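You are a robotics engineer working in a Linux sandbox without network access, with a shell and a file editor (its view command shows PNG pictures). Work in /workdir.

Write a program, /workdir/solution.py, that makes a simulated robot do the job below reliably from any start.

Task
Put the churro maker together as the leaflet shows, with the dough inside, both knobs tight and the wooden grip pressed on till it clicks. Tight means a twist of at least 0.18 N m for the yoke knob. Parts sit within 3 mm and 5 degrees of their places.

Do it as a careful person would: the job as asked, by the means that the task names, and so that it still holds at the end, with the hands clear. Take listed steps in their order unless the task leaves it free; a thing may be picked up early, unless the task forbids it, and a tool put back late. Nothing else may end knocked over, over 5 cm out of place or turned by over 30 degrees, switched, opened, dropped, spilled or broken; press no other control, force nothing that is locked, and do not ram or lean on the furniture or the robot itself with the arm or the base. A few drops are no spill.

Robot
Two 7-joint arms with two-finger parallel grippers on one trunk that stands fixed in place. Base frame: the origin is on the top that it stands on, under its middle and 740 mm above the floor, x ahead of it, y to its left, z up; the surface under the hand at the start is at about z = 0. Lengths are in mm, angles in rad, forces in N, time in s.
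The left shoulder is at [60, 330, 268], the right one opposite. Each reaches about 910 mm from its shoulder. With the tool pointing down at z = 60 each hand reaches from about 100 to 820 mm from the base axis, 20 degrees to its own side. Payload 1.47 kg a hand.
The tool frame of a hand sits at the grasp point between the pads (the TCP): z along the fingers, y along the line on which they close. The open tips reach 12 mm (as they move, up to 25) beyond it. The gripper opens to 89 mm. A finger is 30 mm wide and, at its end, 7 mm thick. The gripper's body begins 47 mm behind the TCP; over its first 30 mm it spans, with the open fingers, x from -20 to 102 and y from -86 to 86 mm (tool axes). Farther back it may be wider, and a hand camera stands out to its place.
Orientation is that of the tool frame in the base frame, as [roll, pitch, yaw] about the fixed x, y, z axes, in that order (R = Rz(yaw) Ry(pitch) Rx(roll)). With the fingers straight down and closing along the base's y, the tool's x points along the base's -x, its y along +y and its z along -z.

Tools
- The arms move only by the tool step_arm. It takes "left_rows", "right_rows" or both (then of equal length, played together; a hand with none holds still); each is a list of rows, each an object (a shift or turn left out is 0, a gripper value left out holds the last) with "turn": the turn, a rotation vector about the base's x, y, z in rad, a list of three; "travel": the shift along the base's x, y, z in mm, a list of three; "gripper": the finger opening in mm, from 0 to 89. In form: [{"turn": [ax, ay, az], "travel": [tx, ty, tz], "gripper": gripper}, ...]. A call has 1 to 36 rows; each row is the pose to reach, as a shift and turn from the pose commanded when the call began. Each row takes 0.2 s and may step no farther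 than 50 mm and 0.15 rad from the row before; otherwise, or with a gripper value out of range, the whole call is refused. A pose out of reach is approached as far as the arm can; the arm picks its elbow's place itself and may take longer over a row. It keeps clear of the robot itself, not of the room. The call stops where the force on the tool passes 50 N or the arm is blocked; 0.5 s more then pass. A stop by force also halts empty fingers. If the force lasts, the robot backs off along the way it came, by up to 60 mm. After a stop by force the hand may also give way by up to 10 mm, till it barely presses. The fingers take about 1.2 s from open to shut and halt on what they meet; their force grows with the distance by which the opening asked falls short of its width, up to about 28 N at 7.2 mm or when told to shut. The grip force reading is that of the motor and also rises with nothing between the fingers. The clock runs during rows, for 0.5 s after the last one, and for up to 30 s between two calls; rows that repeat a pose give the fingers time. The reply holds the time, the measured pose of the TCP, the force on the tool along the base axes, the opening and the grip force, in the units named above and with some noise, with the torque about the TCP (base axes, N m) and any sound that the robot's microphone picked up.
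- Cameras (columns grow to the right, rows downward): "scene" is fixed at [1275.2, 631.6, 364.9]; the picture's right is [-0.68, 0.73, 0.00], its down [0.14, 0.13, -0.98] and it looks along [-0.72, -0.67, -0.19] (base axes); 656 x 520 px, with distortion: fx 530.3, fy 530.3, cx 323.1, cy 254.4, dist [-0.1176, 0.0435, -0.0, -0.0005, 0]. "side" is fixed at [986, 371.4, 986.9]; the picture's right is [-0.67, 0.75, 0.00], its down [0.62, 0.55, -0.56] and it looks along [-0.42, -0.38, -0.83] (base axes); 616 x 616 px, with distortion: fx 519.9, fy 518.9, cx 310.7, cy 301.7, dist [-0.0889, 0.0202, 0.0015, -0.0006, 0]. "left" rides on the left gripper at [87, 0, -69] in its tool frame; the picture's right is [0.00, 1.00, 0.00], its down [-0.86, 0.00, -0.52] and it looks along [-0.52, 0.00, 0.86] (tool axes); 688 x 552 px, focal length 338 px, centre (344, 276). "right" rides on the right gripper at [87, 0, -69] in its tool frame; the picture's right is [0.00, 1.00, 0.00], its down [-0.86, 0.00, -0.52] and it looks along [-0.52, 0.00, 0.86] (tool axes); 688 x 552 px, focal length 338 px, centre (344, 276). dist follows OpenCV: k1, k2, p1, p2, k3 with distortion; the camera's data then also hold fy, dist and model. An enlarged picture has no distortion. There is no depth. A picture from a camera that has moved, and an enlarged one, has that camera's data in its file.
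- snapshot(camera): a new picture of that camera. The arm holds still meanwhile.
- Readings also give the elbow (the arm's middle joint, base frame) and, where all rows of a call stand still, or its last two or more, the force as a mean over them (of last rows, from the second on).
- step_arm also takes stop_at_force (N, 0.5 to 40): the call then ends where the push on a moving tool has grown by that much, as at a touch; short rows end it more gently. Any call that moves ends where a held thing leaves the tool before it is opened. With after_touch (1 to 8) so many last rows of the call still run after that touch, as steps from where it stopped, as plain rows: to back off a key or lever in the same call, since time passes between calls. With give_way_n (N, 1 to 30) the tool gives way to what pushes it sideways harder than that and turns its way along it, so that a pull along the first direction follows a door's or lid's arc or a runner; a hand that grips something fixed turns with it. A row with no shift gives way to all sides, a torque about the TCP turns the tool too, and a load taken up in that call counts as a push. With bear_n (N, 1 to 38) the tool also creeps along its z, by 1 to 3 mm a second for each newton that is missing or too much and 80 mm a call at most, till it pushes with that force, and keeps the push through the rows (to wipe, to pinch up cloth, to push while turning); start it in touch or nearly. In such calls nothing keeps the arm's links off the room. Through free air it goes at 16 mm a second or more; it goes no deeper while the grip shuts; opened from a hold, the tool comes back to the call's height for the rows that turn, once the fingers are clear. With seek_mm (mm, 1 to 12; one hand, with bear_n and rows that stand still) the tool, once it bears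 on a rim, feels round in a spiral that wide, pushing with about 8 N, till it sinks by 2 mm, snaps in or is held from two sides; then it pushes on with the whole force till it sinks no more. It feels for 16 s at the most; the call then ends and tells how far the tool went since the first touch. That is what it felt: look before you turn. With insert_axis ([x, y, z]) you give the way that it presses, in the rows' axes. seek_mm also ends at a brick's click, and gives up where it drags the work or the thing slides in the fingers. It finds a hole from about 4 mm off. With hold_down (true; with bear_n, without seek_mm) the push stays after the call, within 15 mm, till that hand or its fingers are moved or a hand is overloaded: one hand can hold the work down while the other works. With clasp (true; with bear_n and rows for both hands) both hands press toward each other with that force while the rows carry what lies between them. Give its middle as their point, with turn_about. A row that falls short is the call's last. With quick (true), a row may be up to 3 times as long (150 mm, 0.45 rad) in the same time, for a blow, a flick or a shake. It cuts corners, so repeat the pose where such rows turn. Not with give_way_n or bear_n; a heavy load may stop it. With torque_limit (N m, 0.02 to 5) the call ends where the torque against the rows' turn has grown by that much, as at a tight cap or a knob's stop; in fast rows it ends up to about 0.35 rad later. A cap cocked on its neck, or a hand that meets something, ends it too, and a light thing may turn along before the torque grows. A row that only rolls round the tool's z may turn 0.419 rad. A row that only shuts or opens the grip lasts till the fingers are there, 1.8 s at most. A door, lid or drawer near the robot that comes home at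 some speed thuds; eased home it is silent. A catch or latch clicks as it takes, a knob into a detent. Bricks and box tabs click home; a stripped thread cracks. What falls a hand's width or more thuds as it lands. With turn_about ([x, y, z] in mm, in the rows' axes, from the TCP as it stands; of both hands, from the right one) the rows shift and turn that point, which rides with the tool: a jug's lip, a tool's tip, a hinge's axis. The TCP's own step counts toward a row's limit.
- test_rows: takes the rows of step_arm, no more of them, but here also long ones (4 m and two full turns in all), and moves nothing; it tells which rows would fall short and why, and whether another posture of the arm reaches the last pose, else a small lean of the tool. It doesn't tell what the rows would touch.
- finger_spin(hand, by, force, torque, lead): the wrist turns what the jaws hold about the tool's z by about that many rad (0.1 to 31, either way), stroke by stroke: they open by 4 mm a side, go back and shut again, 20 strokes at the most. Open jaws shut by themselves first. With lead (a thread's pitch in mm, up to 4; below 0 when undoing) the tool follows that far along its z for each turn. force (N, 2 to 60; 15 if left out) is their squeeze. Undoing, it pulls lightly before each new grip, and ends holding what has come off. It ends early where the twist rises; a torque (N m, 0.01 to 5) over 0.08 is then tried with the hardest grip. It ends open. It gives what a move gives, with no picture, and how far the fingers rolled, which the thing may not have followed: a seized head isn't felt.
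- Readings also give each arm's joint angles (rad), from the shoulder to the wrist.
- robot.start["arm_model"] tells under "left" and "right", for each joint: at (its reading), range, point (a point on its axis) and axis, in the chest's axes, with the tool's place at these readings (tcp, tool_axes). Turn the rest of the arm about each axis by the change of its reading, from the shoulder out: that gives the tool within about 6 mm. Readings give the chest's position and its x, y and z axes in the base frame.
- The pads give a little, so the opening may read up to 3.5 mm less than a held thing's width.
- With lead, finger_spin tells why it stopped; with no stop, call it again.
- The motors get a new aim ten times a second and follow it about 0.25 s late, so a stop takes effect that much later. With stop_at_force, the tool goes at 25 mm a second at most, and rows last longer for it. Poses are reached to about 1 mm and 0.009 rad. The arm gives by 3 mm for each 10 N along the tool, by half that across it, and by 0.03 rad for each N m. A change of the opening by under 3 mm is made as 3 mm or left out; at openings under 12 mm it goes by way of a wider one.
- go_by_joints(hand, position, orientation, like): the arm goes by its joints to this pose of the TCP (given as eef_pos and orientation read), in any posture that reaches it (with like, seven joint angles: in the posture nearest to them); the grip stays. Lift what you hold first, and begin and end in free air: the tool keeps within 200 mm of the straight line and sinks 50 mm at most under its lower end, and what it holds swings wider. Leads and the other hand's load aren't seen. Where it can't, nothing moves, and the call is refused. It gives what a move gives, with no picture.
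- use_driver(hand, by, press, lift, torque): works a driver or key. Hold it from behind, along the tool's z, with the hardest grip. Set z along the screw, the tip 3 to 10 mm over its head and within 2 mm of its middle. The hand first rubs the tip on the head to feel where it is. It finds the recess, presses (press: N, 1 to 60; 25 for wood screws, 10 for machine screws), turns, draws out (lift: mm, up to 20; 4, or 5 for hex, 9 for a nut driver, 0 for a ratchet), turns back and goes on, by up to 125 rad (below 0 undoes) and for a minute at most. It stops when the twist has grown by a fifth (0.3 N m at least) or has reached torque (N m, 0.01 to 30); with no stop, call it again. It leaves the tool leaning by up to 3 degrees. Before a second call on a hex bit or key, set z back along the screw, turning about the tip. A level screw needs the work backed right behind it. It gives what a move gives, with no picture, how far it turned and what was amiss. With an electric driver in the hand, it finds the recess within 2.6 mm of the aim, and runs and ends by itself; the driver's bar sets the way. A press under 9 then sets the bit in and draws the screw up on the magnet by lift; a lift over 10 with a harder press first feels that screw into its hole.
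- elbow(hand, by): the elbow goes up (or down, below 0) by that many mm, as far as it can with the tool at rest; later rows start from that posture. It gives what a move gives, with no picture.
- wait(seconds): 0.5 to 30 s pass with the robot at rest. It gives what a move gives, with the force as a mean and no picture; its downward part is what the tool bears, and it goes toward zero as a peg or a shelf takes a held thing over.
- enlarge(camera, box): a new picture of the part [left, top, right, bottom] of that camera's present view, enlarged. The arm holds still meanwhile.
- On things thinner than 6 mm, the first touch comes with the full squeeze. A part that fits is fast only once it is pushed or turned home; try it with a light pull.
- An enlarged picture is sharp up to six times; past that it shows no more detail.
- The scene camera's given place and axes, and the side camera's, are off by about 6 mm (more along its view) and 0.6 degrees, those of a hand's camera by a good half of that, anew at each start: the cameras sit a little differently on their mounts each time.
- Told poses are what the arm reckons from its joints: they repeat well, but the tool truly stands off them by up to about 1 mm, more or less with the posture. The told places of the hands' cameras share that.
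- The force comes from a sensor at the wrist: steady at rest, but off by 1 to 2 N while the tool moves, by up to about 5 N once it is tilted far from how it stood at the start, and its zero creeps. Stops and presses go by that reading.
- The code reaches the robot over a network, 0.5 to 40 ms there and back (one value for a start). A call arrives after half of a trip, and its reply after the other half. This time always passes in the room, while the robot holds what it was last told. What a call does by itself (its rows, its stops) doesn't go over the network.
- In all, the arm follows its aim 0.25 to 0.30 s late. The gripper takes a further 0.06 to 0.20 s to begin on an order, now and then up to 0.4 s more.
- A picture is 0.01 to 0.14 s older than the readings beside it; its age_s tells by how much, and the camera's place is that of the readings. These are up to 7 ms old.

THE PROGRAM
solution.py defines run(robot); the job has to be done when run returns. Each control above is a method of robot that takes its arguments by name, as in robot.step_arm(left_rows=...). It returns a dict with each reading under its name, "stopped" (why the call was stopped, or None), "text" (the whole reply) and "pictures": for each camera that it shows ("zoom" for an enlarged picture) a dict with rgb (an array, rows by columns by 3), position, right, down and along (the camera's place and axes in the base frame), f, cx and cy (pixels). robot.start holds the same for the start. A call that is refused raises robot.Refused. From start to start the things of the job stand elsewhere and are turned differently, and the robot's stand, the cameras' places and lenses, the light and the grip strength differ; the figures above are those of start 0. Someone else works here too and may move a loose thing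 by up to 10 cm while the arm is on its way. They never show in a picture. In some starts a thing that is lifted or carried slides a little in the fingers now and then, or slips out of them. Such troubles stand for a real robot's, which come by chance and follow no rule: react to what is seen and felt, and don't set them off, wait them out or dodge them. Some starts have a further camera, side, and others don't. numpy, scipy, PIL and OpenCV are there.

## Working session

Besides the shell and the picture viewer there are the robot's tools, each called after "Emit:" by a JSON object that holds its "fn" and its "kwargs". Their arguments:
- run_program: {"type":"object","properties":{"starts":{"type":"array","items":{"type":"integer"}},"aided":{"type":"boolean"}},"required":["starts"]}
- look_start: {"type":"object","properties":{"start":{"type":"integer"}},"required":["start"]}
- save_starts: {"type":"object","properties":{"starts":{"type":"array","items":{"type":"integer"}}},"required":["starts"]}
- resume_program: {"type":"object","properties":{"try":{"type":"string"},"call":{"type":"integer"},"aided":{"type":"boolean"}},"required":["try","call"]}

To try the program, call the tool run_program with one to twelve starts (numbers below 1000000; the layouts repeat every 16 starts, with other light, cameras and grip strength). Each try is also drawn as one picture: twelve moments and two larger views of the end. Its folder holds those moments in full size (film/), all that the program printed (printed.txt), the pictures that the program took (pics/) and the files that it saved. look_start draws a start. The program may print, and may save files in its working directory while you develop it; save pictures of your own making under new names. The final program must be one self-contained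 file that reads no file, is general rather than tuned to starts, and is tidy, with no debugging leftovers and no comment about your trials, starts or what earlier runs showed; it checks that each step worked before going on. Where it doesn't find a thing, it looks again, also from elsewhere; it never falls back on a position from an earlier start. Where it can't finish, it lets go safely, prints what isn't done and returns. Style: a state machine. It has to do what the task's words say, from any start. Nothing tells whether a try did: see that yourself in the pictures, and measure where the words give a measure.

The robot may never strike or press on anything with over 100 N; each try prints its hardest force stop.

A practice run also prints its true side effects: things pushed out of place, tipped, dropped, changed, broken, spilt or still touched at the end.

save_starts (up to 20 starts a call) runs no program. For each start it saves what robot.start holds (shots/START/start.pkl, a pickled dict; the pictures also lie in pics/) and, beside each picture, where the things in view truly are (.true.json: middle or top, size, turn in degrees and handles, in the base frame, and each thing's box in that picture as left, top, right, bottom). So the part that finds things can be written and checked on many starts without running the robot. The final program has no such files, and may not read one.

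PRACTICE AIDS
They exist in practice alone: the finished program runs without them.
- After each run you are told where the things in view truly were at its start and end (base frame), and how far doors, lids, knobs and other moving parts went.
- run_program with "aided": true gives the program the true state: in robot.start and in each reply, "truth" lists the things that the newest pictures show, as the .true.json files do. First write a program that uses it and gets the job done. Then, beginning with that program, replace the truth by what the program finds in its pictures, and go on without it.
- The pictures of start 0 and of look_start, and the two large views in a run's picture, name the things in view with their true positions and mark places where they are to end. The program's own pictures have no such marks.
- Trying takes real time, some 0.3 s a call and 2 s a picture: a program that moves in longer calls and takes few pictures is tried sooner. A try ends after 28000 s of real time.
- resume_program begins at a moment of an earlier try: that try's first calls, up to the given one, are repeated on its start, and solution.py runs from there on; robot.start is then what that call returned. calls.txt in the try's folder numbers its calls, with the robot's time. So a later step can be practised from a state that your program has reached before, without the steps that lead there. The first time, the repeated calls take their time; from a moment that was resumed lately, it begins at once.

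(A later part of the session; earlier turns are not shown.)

```bash
cd /workdir/dev; wc -l *.py; cat p1_geom.py p2_shapes.py
```

```text
   53 base0.py
   50 collect.py
   13 data.py
   40 dims.py
   18 lib.py
   10 mont.py
   89 p1_geom.py
  171 p2_shapes.py
  256 p3_vision.py
  181 p4_find.py
  262 p5_plan.py
  107 p6_arm.py
   11 parts.py
   28 rect.py
   11 t.py
   11 t_bias.py
   15 t_cal.py
   28 t_col.py
   20 t_dim.py
   16 t_dim2.py
   24 t_find.py
   21 t_meas.py
   12 t_parts.py
   37 t_plan.py
   17 x.py
 1501 total
"""Puts the churro maker together: nozzle, barrel, dough, plunger, yoke, two knobs, grip.

Lengths are in mm, angles in rad, forces in N. Poses are 4x4 matrices in the robot's base frame.
A part's own frame has its origin in the middle of its foot and z along its axis.
"""
import heapq
from dataclasses import dataclass
from enum import Enum, auto
from functools import cached_property, lru_cache
from itertools import islice, product

import cv2
import numpy as np
from scipy.spatial.transform import Rotation

UP = np.array([0.0, 0.0, 1.0])


# ---------------------------------------------------------------- geometry

def unit(v):
    return v / np.maximum(np.linalg.norm(v, axis=-1, keepdims=True), 1e-9)


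def wrap(angle):
    return (angle + np.pi) % (2 * np.pi) - np.pi


def turn(vector):
    return cv2.Rodrigues(np.asarray(vector, float))[0]


def turn_between(a, b):
    """The rotation vector that takes the axes b to the axes a."""
    return Rotation.from_matrix(a[:3, :3] @ b[:3, :3].T).as_rotvec()


def pose(place=(0, 0, 0), axes=np.eye(3)):
    result = np.eye(4)
    result[:3, :3], result[:3, 3] = axes, place
    return result


def inverse(p):
    return pose(-p[:3, :3].T @ p[:3, 3], p[:3, :3].T)


def shifted(p, by):
    return pose(p[:3, 3] + by, p[:3, :3])


def apply(p, points):
    return np.asarray(points, float) @ p[:3, :3].T + p[:3, 3]


def lean_to(direction):
    """The level rotation vector that takes UP to the direction."""
    axis = np.cross(UP, direction)
    size = np.linalg.norm(axis)
    return (axis / size if size > 1e-9 else np.array([1.0, 0, 0])) * np.arctan2(size, direction[2])


def tilt_of(p):
    return np.arccos(np.clip(p[2, 2], -1, 1))


def heading(vector):
    return np.arctan2(vector[1], vector[0])


def tool_axes(yaw, lean=(0, 0, 0)):
    """Fingers down with the camera's side toward yaw, then leant by a level rotation vector."""
    return turn(lean) @ turn(UP * yaw) @ np.diag([1.0, -1.0, -1.0])


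def yaw_and_lean(tool):
    lean = lean_to(-tool[:3, 2])
    return heading(turn(-lean) @ tool[:3, 0]), lean


def circle(radius, height, count, x=0.0):
    angle = np.arange(count) * 2 * np.pi / count
    return np.column_stack([x + radius * np.cos(angle), radius * np.sin(angle), np.full(count, float(height))])


def between(a, b, step):
    """Points strictly between a and b, about a step apart."""
    count = max(1, int(np.linalg.norm(b - a) / step))
    return a + (b - a) * ((np.arange(count) + 0.5) / count)[:, None]


# ---------------------------------------------------------------- shapes

@dataclass(eq=False)
class Block:
    """A convex solid: its corners for drawing, and the round-cornered box about it for distances."""
    colour: str
    corners: np.ndarray
    middle: np.ndarray
    half: np.ndarray
    rounding: float

    def distance(self, points):
        q = np.abs(points - self.middle) - self.half
        x, y, z = q[..., 0], q[..., 1], q[..., 2]
        side = np.hypot(np.maximum(x, 0), np.maximum(y, 0)) + np.minimum(np.maximum(x, y), 0) - self.rounding
        return np.hypot(np.maximum(side, 0), np.maximum(z, 0)) + np.minimum(np.maximum(side, z), 0)

    @cached_property
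    def skin(self):
        """Points all over the surface."""
        size = self.half + (self.rounding, self.rounding, 0)
        step = 5.0 if size.max() < 46 else 10.0
        grid = np.array(list(product(*[np.linspace(-s, s, int(2 * s / step) + 2) for s in size])))
        grid = grid[(np.abs(grid) > size - 1e-6).any(1)]
        if self.rounding:
            grid[:, :2] *= self.rounding / np.maximum(np.hypot(*grid[:, :2].T), self.rounding)[:, None]
        return grid + self.middle


@dataclass(eq=False)
class Rim:
    """A closed edge on a face that looks up (1) or down (-1); one in a bore shows only through its mouth."""
    loop: np.ndarray
    facing: int = 1
    mouth: np.ndarray = None


@dataclass(eq=False)
class Shape:
    blocks: list
    rims: list = ()

    def __post_init__(self):
        self.corners = np.vstack([block.corners for block in self.blocks])
        low, high = self.corners.min(0), self.corners.max(0)
        self.middle, self.height = (low + high) / 2, high[2]
        self.radius = np.linalg.norm(self.corners - self.middle, axis=1).max()

    def distance(self, points):
        return np.min([block.distance(points) for block in self.blocks], axis=0)

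    @cached_property
    def skin(self):
        points = np.vstack([block.skin for block in self.blocks])
        return points[self.distance(points) > -0.5]


def lathe(colour, *profile, x=0.0):
    """A turned solid from (radius, height) pairs."""
    radii, heights = np.array(profile, float).T
    corners = np.vstack([circle(r, h, 48 if r > 8 else 20, x) for r, h in profile])
    middle = np.array([x, 0, (heights.min() + heights.max()) / 2])
    return Block(colour, corners, middle, np.array([0, 0, np.ptp(heights) / 2]), radii.max())


def box(colour, xs, ys, zs, fillet=0.0):
    corners = np.array(list(product(xs, ys, zs)), float)
    middle, half = corners.mean(0), np.ptp(corners, axis=0) / 2
    if fillet:
        ball = unit(np.array(list(product((0, 1, 2), repeat=3))[1:], float)) - 1
        corners = (corners[:, None] + np.sign(corners - middle)[:, None] * fillet * ball).reshape(-1, 3)
    return Block(colour, corners, middle, half, 0.0)


def round_rim(radius, height, facing=1, x=0.0, mouth=None):
    return Rim(circle(radius, height, 48, x), facing, None if mouth is None else circle(*mouth, 48, x))


def square_rim(x, y, height, facing=1):
    return Rim(np.array([[x, y, height], [-x, y, height], [-x, -y, height], [x, -y, height]], float), facing)


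STUDS = (56.5, -56.5)
STUD_TOP = 171.0
THREAD_PITCH = 1.25
RELEASE = 10    # how far the fingers open to let go

FRAME = Shape(
    [box("red", (-85, 85), (-60, 60), (0, 12), 4.3), box("red", (-68.3, 68.3), (-32.8, 32.8), (44.6, 54.5))]
    + [lathe("steel", (6.9, 12), (6.9, 144.8), x=x) for x in STUDS]
    + [lathe("steel", (4, 145), (4, 169), (3, STUD_TOP), x=x) for x in STUDS],
    [round_rim(10.9, 54.5)] + [round_rim(r, h, x=x) for x in STUDS for r, h in ((6.9, 144.8), (3, STUD_TOP))])
BOARD = Shape([box("wood", (-400, 400), (-165, 165), (0, 12))], [square_rim(400, 165, 12)])
RING = Shape([lathe("wood", (23, 0), (23, 26))], [round_rim(23, 26), round_rim(11.5, 26)])
NOZZLE = Shape(
    [lathe("brass", (29, 21.7), (29, 43.7)), lathe("brass", (6.5, 0), (10, 12), (10, 21.7))],
    [round_rim(25.6, 42.3), round_rim(4.4, 26, mouth=(25.6, 42.3))])
BARREL = Shape(
    [lathe("steel", (25.2, 0.3), (25.2, 84))],
    [round_rim(25.2, 84), round_rim(22.1, 84), round_rim(22, 0, mouth=(22.1, 84)),
     round_rim(25.2, 0.3, -1), round_rim(22, 0.3, -1)])
DOUGH = Shape([lathe("cream", (17.1, 0), (19.5, 3.4), (19.5, 54.6), (17.1, 58))],
              [round_rim(17.1, 58), round_rim(17.1, 0, -1)])
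PLUNGER = Shape(
    [lathe("white", (20, 0), (21.7, 2), (21.7, 12)), lathe("steel", (4.85, 12), (4.85, 87.5), (3.7, 90))],
    [round_rim(3.7, 90)])
YOKE = Shape(
    [box("red", (-70.2, 70.2), (-14.7, 14.7), (0, 12))],
    [round_rim(r, 12, x=x) for r, x in ((4.75, STUDS[0]), (6.1, 0), (4.75, STUDS[1]))])
KNOB = Shape([lathe("black", (13, 7), (14.2, 8.7), (14.2, 19.3), (12.7, 21)),
              lathe("brass", (8.5, 0), (9, 0.5), (9, 7))])
GRIP = Shape([lathe("brown", (13, 14), (21, 17.3), (22.9, 19.6), (22.9, 25.7), (20.9, 29.4), (11, 33)),
              lathe("brown", (13, 0), (13, 14))])


LEAFLET = Shape([box("white", (-210, 210), (0, 3), (0, 292))])
LEAFLET_LEAN = 0.44
SUPPORTS = Shape([box("wood", (x - 5, x + 5), (-25, 25), (-12, 2)) for x in (-30, 30)])
SHOULDERS = {"left": np.array([60.0, 330.0, 268.0]), "right": np.array([60.0, -330.0, 268.0])}
ROBOT = [(Shape([lathe("grey", (48, 0), (48, 70)), lathe("black", (35, 70), (35, 400))]), pose())] + [
    (Shape([lathe("white", (68, 0), (68, 330))]), pose(shoulder * [1, 1, 0])) for shoulder in SHOULDERS.values()]


@dataclass(eq=False)
class Kind:
    """A kind of part: how it looks, lies and is held, and where it goes."""
    name: str
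    shape: Shape
    colour: str
    tilts: tuple    # the tilts, in degrees, at which it comes to rest
    width: float    # between the fingers
    tips: tuple     # heights for the finger tips when it is taken along its axis
    waist: float    # the height at which it is taken aslant
    seat: float     # the height of its foot in the frame
    lead: float     # how far above its seat it could first catch on something

    @property
    def is_round(self):
        return self.shape.blocks[0].rounding > 0


NOZZLE_KIND = Kind("nozzle", NOZZLE, "brass", (0, 20, 46, 90, 180), 58, (26, 32), 33, 33.5, 21)
BARREL_KIND = Kind("barrel", BARREL, None, (0, 17, 90), 50, (50, 60), 60, 60.3, 18)
DOUGH_KIND = Kind("dough", DOUGH, None, (0, 20, 90), 39, (38, 43), 40, 60.0, 86)
PLUNGER_KIND = Kind("plunger", PLUNGER, "white", (0, 19, 102), 10, (55, 65), 55, 118.0, 28)
YOKE_KIND = Kind("yoke", YOKE, "red", (0,), 30, (3,), 6, 145.0, 64)
KNOB_KIND = Kind("knob", KNOB, "black", (0, 25, 54, 90, 180), 29, (8, 11, 14), 15, 164.5, 7)
GRIP_KIND = Kind("grip", GRIP, "brown", (0, 20, 62, 140, 180), 46, (11, 15), 23, 195.0, 14)


def finger_reach(opening):
    """How far the finger tips stand beyond the TCP."""
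    return float(np.interp(opening, (0, 30, 45, 58, 75, 89), (25, 24.7, 23.6, 21.8, 17.6, 12)))


@lru_cache(maxsize=None)
def gripper_shape(opening):
    """The fingers with their links, then body, back box, camera and wrist, in the tool frame."""
    tip, inner = finger_reach(opening), opening / 2
    blocks = []
    for side in (-1, 1):
        spans = ((15, 0, 7, 12, 0), (15, 0, 15, 40, 11), (15, -3, 19, 52, 38), (15, -10, 30, 66, 48),
                 (8, 15, 38, 70, 52), (8, 28, 47, 88, 60))
        blocks += [box("black", (-x, x), (side * (inner + y0), side * (inner + y1)), (tip - z0, tip - z1))
                   for x, y0, y1, z0, z1 in spans]
    blocks += [box("white", (-29, 29), (-54, 54), (-80, -47)), box("white", (-39, 39), (-54, 54), (-155, -80)),
               box("black", (-61, -35), (-18, 18), (-124, -83)), box("black", (68, 103), (-15, 15), (-102, -62)),
               box("black", (39, 72), (-7, 7), (-138, -92)), lathe("white", (56, -290), (56, -155))]
    return Shape(blocks)
```

```bash
cd /workdir/dev; cat p3_vision.py p4_find.py
```

```text
# ---------------------------------------------------------------- seeing edges

CAMERA_PLACE = np.array([87.0, 0.0, -68.6])
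CAMERA_AXES = np.array([[0, 1, 0], [-0.8554, 0, -0.518], [-0.518, 0, 0.8554]]).T
WIDE_SIZE, WIDE_FOCAL = np.array([688, 552]), 338.0


class Lens:
    """What has been learnt of a hand's camera: how it sits off its told place, and its colour cast."""

    def __init__(self):
        self.offset = np.eye(4)
        self.wood = None


class View:
    """A hand camera's picture, with the place of the camera and of the fingers in it."""

    def __init__(self, picture, lens, tool, opening):
        self.rgb, self.lens, self.tool = picture["rgb"], lens, tool
        self.focal, self.centre = picture["f"], np.array([picture["cx"], picture["cy"]]) - 0.5
        axes = np.column_stack([picture["right"], picture["down"], picture["along"]])
        self.told = pose(apply(tool, CAMERA_PLACE), Rotation.from_matrix(axes).as_matrix())
        self.size = np.array(self.rgb.shape[1::-1])
        self.last_row = int(min(self.size[1], self.centre[1] + 0.73 * self.focal))  # the gripper's body is below it
        self.fingers = Shape(gripper_shape(round(opening)).blocks[:12]), tool
        self.is_wide = self.focal < 1.15 * WIDE_FOCAL
        smooth = cv2.GaussianBlur(self.rgb.astype(np.float32), (0, 0), 0.8 if self.focal < 700 else 1.3)
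        self.log = np.log(smooth + 12)
        self.shade = self.log @ EDGE_CHANNELS.T
        self.matches = {}

    @property
    def camera(self):
        return self.told @ self.lens.offset

    def project(self, points, camera=None):
        camera = self.camera if camera is None else camera
        local = (points - camera[:3, 3]) @ camera[:3, :3]
        return self.centre + self.focal * local[..., :2] / np.maximum(local[..., 2:], 5.0)

    def scale(self, points):
        """Pixels per mm at these points."""
        return self.focal / np.maximum((points - self.told[:3, 3]) @ self.told[:3, 2], 5.0)

    def on_level(self, pixels, height):
        """Where the sight lines through the pixels meet a level plane."""
        flat = (np.asarray(pixels, float) - self.centre) / self.focal
        rays = np.concatenate([flat, np.ones_like(flat[..., :1])], -1) @ self.camera[:3, :3].T
        eye = self.camera[:3, 3]
        return eye + rays * (height - eye[2]) / np.minimum(rays[..., 2:], -0.05)

    def shows(self, pixels, margin=3):
        return np.all((pixels >= margin) & (pixels <= [self.size[0] - margin, self.last_row - margin]), axis=-1)

    def learn_wood(self):
        """Takes the board's wood in this picture as the measure for all colours."""
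        light, red, yellow = np.moveaxis(self.log @ TINT_CHANNELS.T, -1, 0)
        wooden = (light > np.median(light) - 0.3) & (0.08 < red) & (red < 0.36) & (0.22 < yellow) & (yellow < 0.52)
        self.lens.wood = np.median(self.log[wooden] if wooden.any() else self.log.reshape(-1, 3), axis=0)

    def match(self, colour):
        """How much each pixel looks like the colour, from 0 to 1."""
        if colour not in self.matches:
            low, high = np.array(COLOURS[colour], np.float32).T
            tint = (self.log - self.lens.wood) @ TINT_CHANNELS.T
            off = (tint - np.clip(tint, low, high)) / TINT_SPREAD
            self.matches[colour] = 1 / (1 + np.einsum("ijk,ijk->ij", off, off) ** 2)
        return self.matches[colour]

    @cached_property
    def edge_maps(self):
        """For each of eight directions of the normal, how clear an edge runs through or beside each pixel."""
        dx, dy = (cv2.Sobel(self.shade, cv2.CV_32F, *order, scale=0.25) for order in ((1, 0), (0, 1)))
        xx, xy, yy = (np.einsum("ijk,ijk->ij", a, b) for a, b in ((dx, dx), (dx, dy), (dy, dy)))
        maps = []
        for angle in np.arange(8) * np.pi / 4:
            power = np.maximum(float(np.cos(angle)) * (xx - yy) + float(2 * np.sin(angle)) * xy - 0.6 * (xx + yy), 0)
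            maps.append(cv2.GaussianBlur(cv2.dilate(power / (power + 0.4 * CLEAR_EDGE ** 2), None), (3, 3), 0))
        return np.array(maps)


# A colour is a range of brightness, of red over green and of green over blue, as logarithms against the wood.
TINT_CHANNELS = np.array([[1 / 3, 1 / 3, 1 / 3], [1, -1, 0], [0, 1, -1]], np.float32)
TINT_SPREAD = np.array([0.12, 0.04, 0.05], np.float32)
COLOURS = {
    "wood": ((-0.7, 0.3), (-0.05, 0.06), (-0.06, 0.1)),
    "red": ((-1.5, 0.2), (0.24, 1.0), (-0.35, 0.06)),
    "brown": ((-1.5, -0.15), (0.15, 0.42), (-0.19, 0.13)),
    "brass": ((-1.7, 0.4), (-0.03, 0.42), (0.28, 1.2)),
    "white": ((-0.2, 0.8), (-0.19, -0.11), (-0.33, -0.23)),
    "cream": ((-0.6, 0.7), (-0.15, 0.05), (-0.16, 0.12)),
    "black": ((-2.5, -0.3), (-0.19, 0.02), (-0.35, -0.1)),
}
# Brightness counts less than hue, since shadows have edges too.
EDGE_CHANNELS = np.array([[1 / 3, 1 / 3, 1 / 3], [2.5, -2.5, 0], [1.0, 1.0, -2.0]], np.float32)
CLEAR_EDGE = 0.09


def sample(image, pixels):
    grid = pixels.reshape(len(pixels), -1, 2).astype(np.float32)
    values = cv2.remap(image, grid[..., 0], grid[..., 1], cv2.INTER_LINEAR, borderMode=cv2.BORDER_REPLICATE)
    return values.reshape(pixels.shape[:-1] + image.shape[2:])


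def hull_of(pixels):
    return cv2.convexHull(pixels.astype(np.float32), returnPoints=False)[:, 0]


def inside(polygon, pixels, margin=0.0):
    """Which pixels lie within a convex polygon, by at least the margin."""
    sides = np.roll(polygon, -1, 0) - polygon
    normals = unit(sides[:, ::-1] * [1, -1])
    normals *= np.sign(np.sum(normals * (polygon - polygon.mean(0))))
    return (pixels @ normals.T - np.sum(normals * polygon, 1)).max(1) < -margin


def covered(view, points, pixels, shape, at, skip=None):
    """Which of the points the shape hides from the camera."""
    local, eye = apply(inverse(at), points), apply(inverse(at), view.camera[:3, 3])
    sight = unit(eye - local)
    hidden = np.zeros(len(points), bool)
    if not (np.linalg.norm(np.cross(shape.middle - eye, sight), axis=1) < shape.radius + 3).any():
        return hidden
    nearer = local + 0.5 * sight
    for block in shape.blocks:
        if block is not skip:
            gap = block.distance(local)
            behind = (block.distance(nearer) < gap) | (gap < -0.2)
            if behind.any():
                corners = view.project(apply(at, block.corners))
                hidden |= behind & inside(corners[hull_of(corners)], pixels, -1.5)
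    return hidden


def in_sight(view, points, others):
    """Which of the points lie in the picture with none of the other shapes before them."""
    pixels = view.project(points)
    seen = view.shows(pixels) & ((points - view.told[:3, 3]) @ view.told[:3, 2] > 20)
    for other, other_at in others:
        if seen.any():
            seen[seen] = ~covered(view, points[seen], pixels[seen], other, other_at)
    return seen


def outline(view, shape, at, spacing, others=()):
    """Points on the edges that the view should show of a shape, and the edges' normals in the picture."""
    eye = apply(inverse(at), view.camera[:3, 3])
    loops = [(block, block.corners[hull_of(view.project(apply(at, block.corners)))], None) for block in shape.blocks]
    for rim in shape.rims:
        if unit(eye - rim.loop.mean(0))[2] * rim.facing > 0.15:
            owner = min(shape.blocks, key=lambda block: block.distance(rim.loop[0]))
            loops.append((owner, rim.loop, rim.mouth))
    found_points, found_normals = [], []
    for owner, loop, mouth in loops:
        ends = apply(at, np.vstack([loop, loop[:1]]))
        sides = np.diff(ends, axis=0)
        run = np.concatenate([[0], np.cumsum(np.linalg.norm(sides, axis=1))])
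        count = max(12, int(run[-1] / spacing))
        marks = (np.arange(count) + 0.5) * run[-1] / count
        side = np.searchsorted(run, marks) - 1
        tangents = unit(sides[side])
        points = ends[side] + tangents * (marks - run[side])[:, None]
        pixels = view.project(points)
        along = view.project(points + 0.1 * tangents) - pixels
        seen = np.linalg.norm(along, axis=1) > 0.025 * view.scale(points)
        if mouth is not None:
            seen &= inside(view.project(apply(at, mouth)), pixels, 2)
        if len(shape.blocks) > 1:
            seen &= ~covered(view, points, pixels, shape, at, owner)
        found_points.append(points[seen])
        found_normals.append(unit(along[seen])[:, ::-1] * [1, -1])
    points, normals = np.vstack(found_points), np.vstack(found_normals)
    seen = in_sight(view, points, others)
    return points[seen], normals[seen]


def find_edges(view, pixels, normals, reach):
    """How far along each normal the best edge within reach lies, in pixels, and how clear it is (0 to 1)."""
    step = max(0.5, reach / 14)
    span = max(2, int(round((1.0 if view.focal < 700 else 1.8) / step)))
    count = int(np.ceil(reach / step)) + 1
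    marks = np.arange(-count - span, count + span + 1) * step
    lines = pixels[:, None] + marks[:, None] * normals[:, None]
    across = normals[:, None, ::-1] * [1, -1] * max(1.0, step)
    profile = sum(sample(view.shade, lines + k * across) for k in (-1.5, 0, 1.5)) / 3
    jump = np.linalg.norm(profile[:, 2 * span:] - profile[:, :-2 * span], axis=2)
    before, here, after = jump[:, :-2], jump[:, 1:-1], jump[:, 2:]
    marks = marks[span + 1:-span - 1]
    clear = np.where((here >= before) & (here > after), here ** 2 / (here ** 2 + CLEAR_EDGE ** 2), 0)
    best = np.argmax(clear * np.sqrt(here) * np.exp(-1.5 * (marks / reach) ** 2), axis=1)
    rows = np.arange(len(pixels))
    a, b, c = before[rows, best], here[rows, best], after[rows, best]
    fine = np.clip((a - c) / np.minimum(2 * (a - 2 * b + c), -1e-6), -0.5, 0.5)
    return marks[best] + fine * step, clear[rows, best]


def nudged(at, change, about):
    """The pose shifted by change[:3] and turned by change[3:] about a point."""
    axes = turn(change[3:])
    return pose(about + change[:3] + axes @ (at[:3, 3] - about), axes @ at[:3, :3])


# How far a pose may be off in each shift and turn.
FREE = np.array([30, 30, 30, 0.5, 0.5, 0.5])
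LYING = np.array([30, 30, 2, 0.08, 0.08, 0.5])
STANDING = np.array([30, 30, 2, 1e-5, 1e-5, 0.5])
LEVEL = np.array([30, 30, 1e-3, 1e-5, 1e-5, 0.5])


def fit(shape, at, views, freedom=LEVEL, reaches=(4, 2.5, 1.5, 0.8, 0.5), others=(), lens=None, axes=np.eye(3)):
    """Moves a shape till its edges lie on those in the views; gives its pose and the share of edges found.

    The freedom holds along the given axes. Given the views' lens, it finds the camera's offset too.
    """
    freedom = np.concatenate([freedom, [4, 4, 5, 0.008, 0.008, 0.005] if lens else []])
    basis = np.eye(len(freedom))
    basis[:6, :6] = np.kron(np.eye(2), axes)
    stiffness = basis @ np.diag(freedom ** -2.0) @ basis.T
    spacing = shape.radius / 16
    moved, share = np.zeros(len(freedom)), 0.0
    for reach in reaches:
        about = apply(at, shape.middle)
        slopes, misses, clears, sharps, widths = [], [], [], [], []
        for view in views:
            points, normals = outline(view, shape, at, spacing, [view.fingers, *others])
            if len(points) < 8:
                continue
            scale = view.scale(points)
            window = max(reach * np.median(scale), 1.6)
            offsets, clear = find_edges(view, view.project(points), normals, window)
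            local = apply(inverse(view.camera), points)
            push = np.column_stack([normals, -np.sum(normals * local[:, :2], 1) / local[:, 2]])
            way = push @ view.camera[:3, :3].T
            slope = [way, np.cross(points - about, way)] + ([-push, -np.cross(local, push)] if lens else [])
            slopes.append(np.hstack(slope))
            misses.append(offsets / scale)
            clears.append(clear)
            sharps.append(np.minimum(scale / 3, 1))
            widths.append(window / scale)
        if not slopes:
            return at, 0.0
        slope, miss, clear, sharp, width = map(np.concatenate, (slopes, misses, clears, sharps, widths))
        change = np.zeros(len(freedom))
        for _ in range(5):
            trust = clear * sharp / (1 + ((miss - slope @ change) / (0.3 * width)) ** 2) ** 2 / (0.6 * width) ** 2
            change = np.linalg.solve(slope.T @ (trust[:, None] * slope) + stiffness,
                                     slope.T @ (trust * miss) - stiffness @ moved)
        moved += change
        at = nudged(at, change[:6], about)
        if lens:
            lens.offset = lens.offset @ pose(change[6:9], turn(change[9:]))
        share = np.average(clear * (np.abs(miss - slope @ change) < 0.6 * width), weights=sharp)
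    return at, share


# ---------------------------------------------------------------- finding things

TILE = 50.0
TABLE = np.array(list(product(np.arange(50, 1001, TILE), np.arange(-425, 401, TILE), [0.0])))
FOUND = 0.42


def rests(shape, tilts):
    """The axes that a shape may have as it lies about."""
    if not shape.blocks[0].rounding:
        return [turn(UP * angle) for angle in np.arange(24) * np.pi / 24]
    return [turn(UP * angle) @ turn([0, np.radians(tilt), 0])
            for tilt in tilts for angle in (np.arange(12) * np.pi / 6 if tilt % 180 else [0.0])]


def colour_spots(view, shape, at):
    """For each colour of the shape, points on it that the view should show."""
    spots = []
    for block in shape.blocks:
        if block.colour in COLOURS:
            local = block.middle + 0.75 * (block.skin[::len(block.skin) // 40 + 1] - block.middle)
            points = apply(at, local)
            if len(shape.blocks) > 1:
                points = points[~covered(view, points, view.project(points), shape, at, block)]
            spots.append((block.colour, points))
    return spots


def agreement(shape, at, views, others=()):
    """How well edges and colours in the views bear out a shape at that pose, from 0 to 1."""
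    total = weight = 0.0
    for view in views:
        hiders = [view.fingers, *others]
        points, normals = outline(view, shape, at, shape.radius / 16, hiders)
        if len(points) < 30:
            continue
        scale = np.median(view.scale(points))
        slack = max(1.0, 0.5 * scale)
        offsets, clear = find_edges(view, view.project(points), normals, 2 * slack)
        likeness = [np.zeros(0)]
        for colour, spots in colour_spots(view, shape, at):
            spots = spots[in_sight(view, spots, hiders)]
            if len(spots):
                likeness.append(sample(view.match(colour), view.project(spots)))
        likeness = np.concatenate(likeness)
        colours = min(1.0, 0.15 + 1.2 * likeness.mean()) if len(likeness) else 1.0
        total += len(points) * scale * colours * np.mean(clear * np.exp(-0.5 * (offsets / slack) ** 2))
        weight += len(points) * scale
    return total / weight if weight else 0.0


def slide(view, shape, at, ground, span=TILE / 2, unexplained=None):
    """Tries a shape at level shifts of up to span, each raised onto the ground; gives the best score and pose."""
    rise = UP * ground(apply(at, shape.middle))
    at = shifted(at, rise)
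    points, normals = outline(view, shape, at, shape.radius / 9, [view.fingers])
    if len(points) < 25:
        return 0.0, at
    marks = np.linspace(-span, span, int(span * np.clip(view.scale(at[:3, 3]), 0.8, 2)) + 1)
    shifts = np.stack(np.meshgrid(marks, marks, [0.0]), -1).reshape(-1, 3) - rise
    shifts[:, 2] += ground(apply(at, shape.middle) + shifts)
    moves = shifts @ view.camera[:3, :3]

    def cells(spots):
        local = apply(inverse(view.camera), spots)[:, None] + moves
        pixels = view.centre + 0.5 + view.focal * local[..., :2] / np.maximum(local[..., 2:], 5.0)
        return tuple(np.clip(pixels[..., k], 0, view.size[k] - 1).astype(int) for k in (1, 0))

    facing = np.round(np.arctan2(normals[:, 1], normals[:, 0]) * 8 / np.pi).astype(int) % 8
    scores = view.edge_maps[(facing[:, None], *cells(points))].mean(0)
    likeness = []
    for colour, spots in colour_spots(view, shape, at):
        where = cells(spots[::2])
        likeness.append(view.match(colour)[where] * (1 if unexplained is None else unexplained[where]))
    if sum(map(len, likeness)):
        scores *= np.minimum(1.0, 0.15 + 1.2 * np.vstack(likeness).mean(0))
    best = np.argmax(scores)
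    return scores[best], shifted(at, shifts[best])


def lying_at(shape, axes, place):
    """The pose with these axes that has its middle over the place and its lowest point at height zero."""
    return pose([*(place - axes @ shape.middle)[:2], -(shape.corners @ axes[2]).min()], axes)


def silhouettes(view, things):
    """The pixels that the things take up."""
    mask = np.zeros(view.rgb.shape[:2], np.uint8)
    for shape, at in things:
        for block in shape.blocks:
            points = apply(at, block.skin if block.half.max() > 100 else block.corners)
            pixels = view.project(points[apply(inverse(view.camera), points)[:, 2] > 20])
            if len(pixels) > 2:
                cv2.fillConvexPoly(mask, pixels[hull_of(pixels)].astype(np.int32), 1)
    return cv2.dilate(mask, np.ones((5, 5))) > 0


def tiles_in(view, shape, colour, tiles, unexplained):
    """The tiles that the view shows well, with some unexplained pixels of the colour near them."""
    middles = tiles * [1, 1, 0] + UP * (10 + shape.middle[2] / 2)
    pixels, scale = view.project(middles), view.scale(middles)
    blobs = cv2.erode(np.uint8(unexplained & (view.match(colour) > 0.5) if colour else unexplained), np.ones((5, 5)))
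    gap = sample(cv2.distanceTransform(1 - blobs, cv2.DIST_L2, 3), pixels) / scale
    return tiles[view.shows(pixels, 0) & (scale > 0.5) & (scale < 4) & (gap < 0.7 * TILE + shape.height / 5)]


def overlap(shape, at, others):
    """Whether a shape at that pose would stand inside one of the others."""
    middle = apply(at, shape.middle)
    return any(other.distance(apply(inverse(other_at) @ at, shape.skin)).min() < -5 for other, other_at in others
               if other.distance(apply(inverse(other_at), middle)) < shape.radius)


def search(shape, colour, tilts, views, ground, others, tiles=TABLE, lifts=(0,)):
    """Looks for a shape over the tiles; gives the likeliest places as (agreement, pose), best first."""
    guesses = []
    for view in views:
        if view.is_wide:
            unexplained = ~silhouettes(view, [view.fingers, *others])
            guesses += [slide(view, shape, shifted(lying_at(shape, axes, tile), UP * lift), ground, TILE / 2, unexplained)
                        for tile in tiles_in(view, shape, colour, tiles, unexplained)
                        for axes in rests(shape, tilts) for lift in lifts]
    tried, found = [], []
    for score, at in sorted(guesses, key=lambda guess: -guess[0]):
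        if score < 0.3 or len(tried) >= 16:
            break
        rivals = [old for old in tried if abs(tilt_of(old) - tilt_of(at)) < 0.05
                  and np.linalg.norm(apply(old, shape.middle) - apply(at, shape.middle)) < 10]
        if len(rivals) >= 2 or any(np.linalg.norm(turn_between(old, at)) < 0.05 for old in rivals):
            continue
        if not overlap(shape, at, others):
            tried.append(at)
            standing = at[2, 2] > 0.999
            at, _ = fit(shape, at, views, STANDING if standing else LYING, (4, 3, 2, 1.5, 1), others)
            found.append((agreement(shape, at, views, others) * (1.0 if standing else 0.9), at))
    return sorted(found, key=lambda item: -item[0])


def find_leaflet(views):
    """The leaflet's pose, from the edge of its white sheet that stands on the table; None if no view shows it."""
    sheets, guesses = [], []
    for view in views:
        shown = ~silhouettes(view, [view.fingers, *ROBOT])
        shown[view.last_row:] = False
        white = cv2.morphologyEx(np.uint8((view.match("white") > 0.5) & shown), cv2.MORPH_OPEN, np.ones((3, 3)))
        white = cv2.morphologyEx(white, cv2.MORPH_CLOSE, np.ones((7, 7)))
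        sheet = np.zeros_like(white)
        for contour in cv2.findContours(white, cv2.RETR_EXTERNAL, cv2.CHAIN_APPROX_SIMPLE)[0]:
            if cv2.contourArea(contour) > 4000:
                hull = cv2.approxPolyDP(cv2.convexHull(contour), 2, True)
                cv2.fillConvexPoly(sheet, hull, 1)
                corners = view.on_level(hull[:, 0], 0.0)
                for a, b in zip(corners, np.roll(corners, -1, 0)):
                    along = (b - a) * np.sign(np.cross(b - a, corners.mean(0) - a)[2])
                    axes = turn(UP * heading(along)) @ turn([-LEAFLET_LEAN, 0, 0])
                    guesses += [pose(a + 210 * unit(b - a), axes), pose(b + 210 * unit(a - b), axes)]
        sheets.append((view, shown, sheet > 0))

    def likeness(at):
        pairs = [(silhouettes(view, [(LEAFLET, at)]) & shown, sheet & shown) for view, shown, sheet in sheets]
        return sum(np.sum(a & b) for a, b in pairs) / sum(np.sum(a | b) for a, b in pairs)

    best = max(guesses, key=likeness, default=None)
    return best if best is not None and likeness(best) > 0.5 else None


def calibrate(views, at):
    """Finds the frame and the camera's offset from views of it with the hand turned different ways."""
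    lens = views[0].lens
    lens.offset = np.eye(4)
    spots = [slide(view, FRAME, at, flat, 16.0)[1][:2, 3] for view in views]
    ways = np.vstack([np.hstack([np.eye(2), view.tool[:2, :2]]) for view in views])
    x, y, *error = np.linalg.lstsq(ways, np.concatenate(spots), rcond=None)[0]
    lens.offset = pose(-views[0].told[:3, :3].T @ views[0].tool[:3, :2] @ error)
    return fit(FRAME, pose([x, y, at[2, 3]], at[:3, :3]), views, LEVEL, (3, 3, 2.5, 2, 1.5, 1, 1, 0.8), lens=lens)


def flat(points):
    return np.zeros(np.shape(points)[:-1])
```

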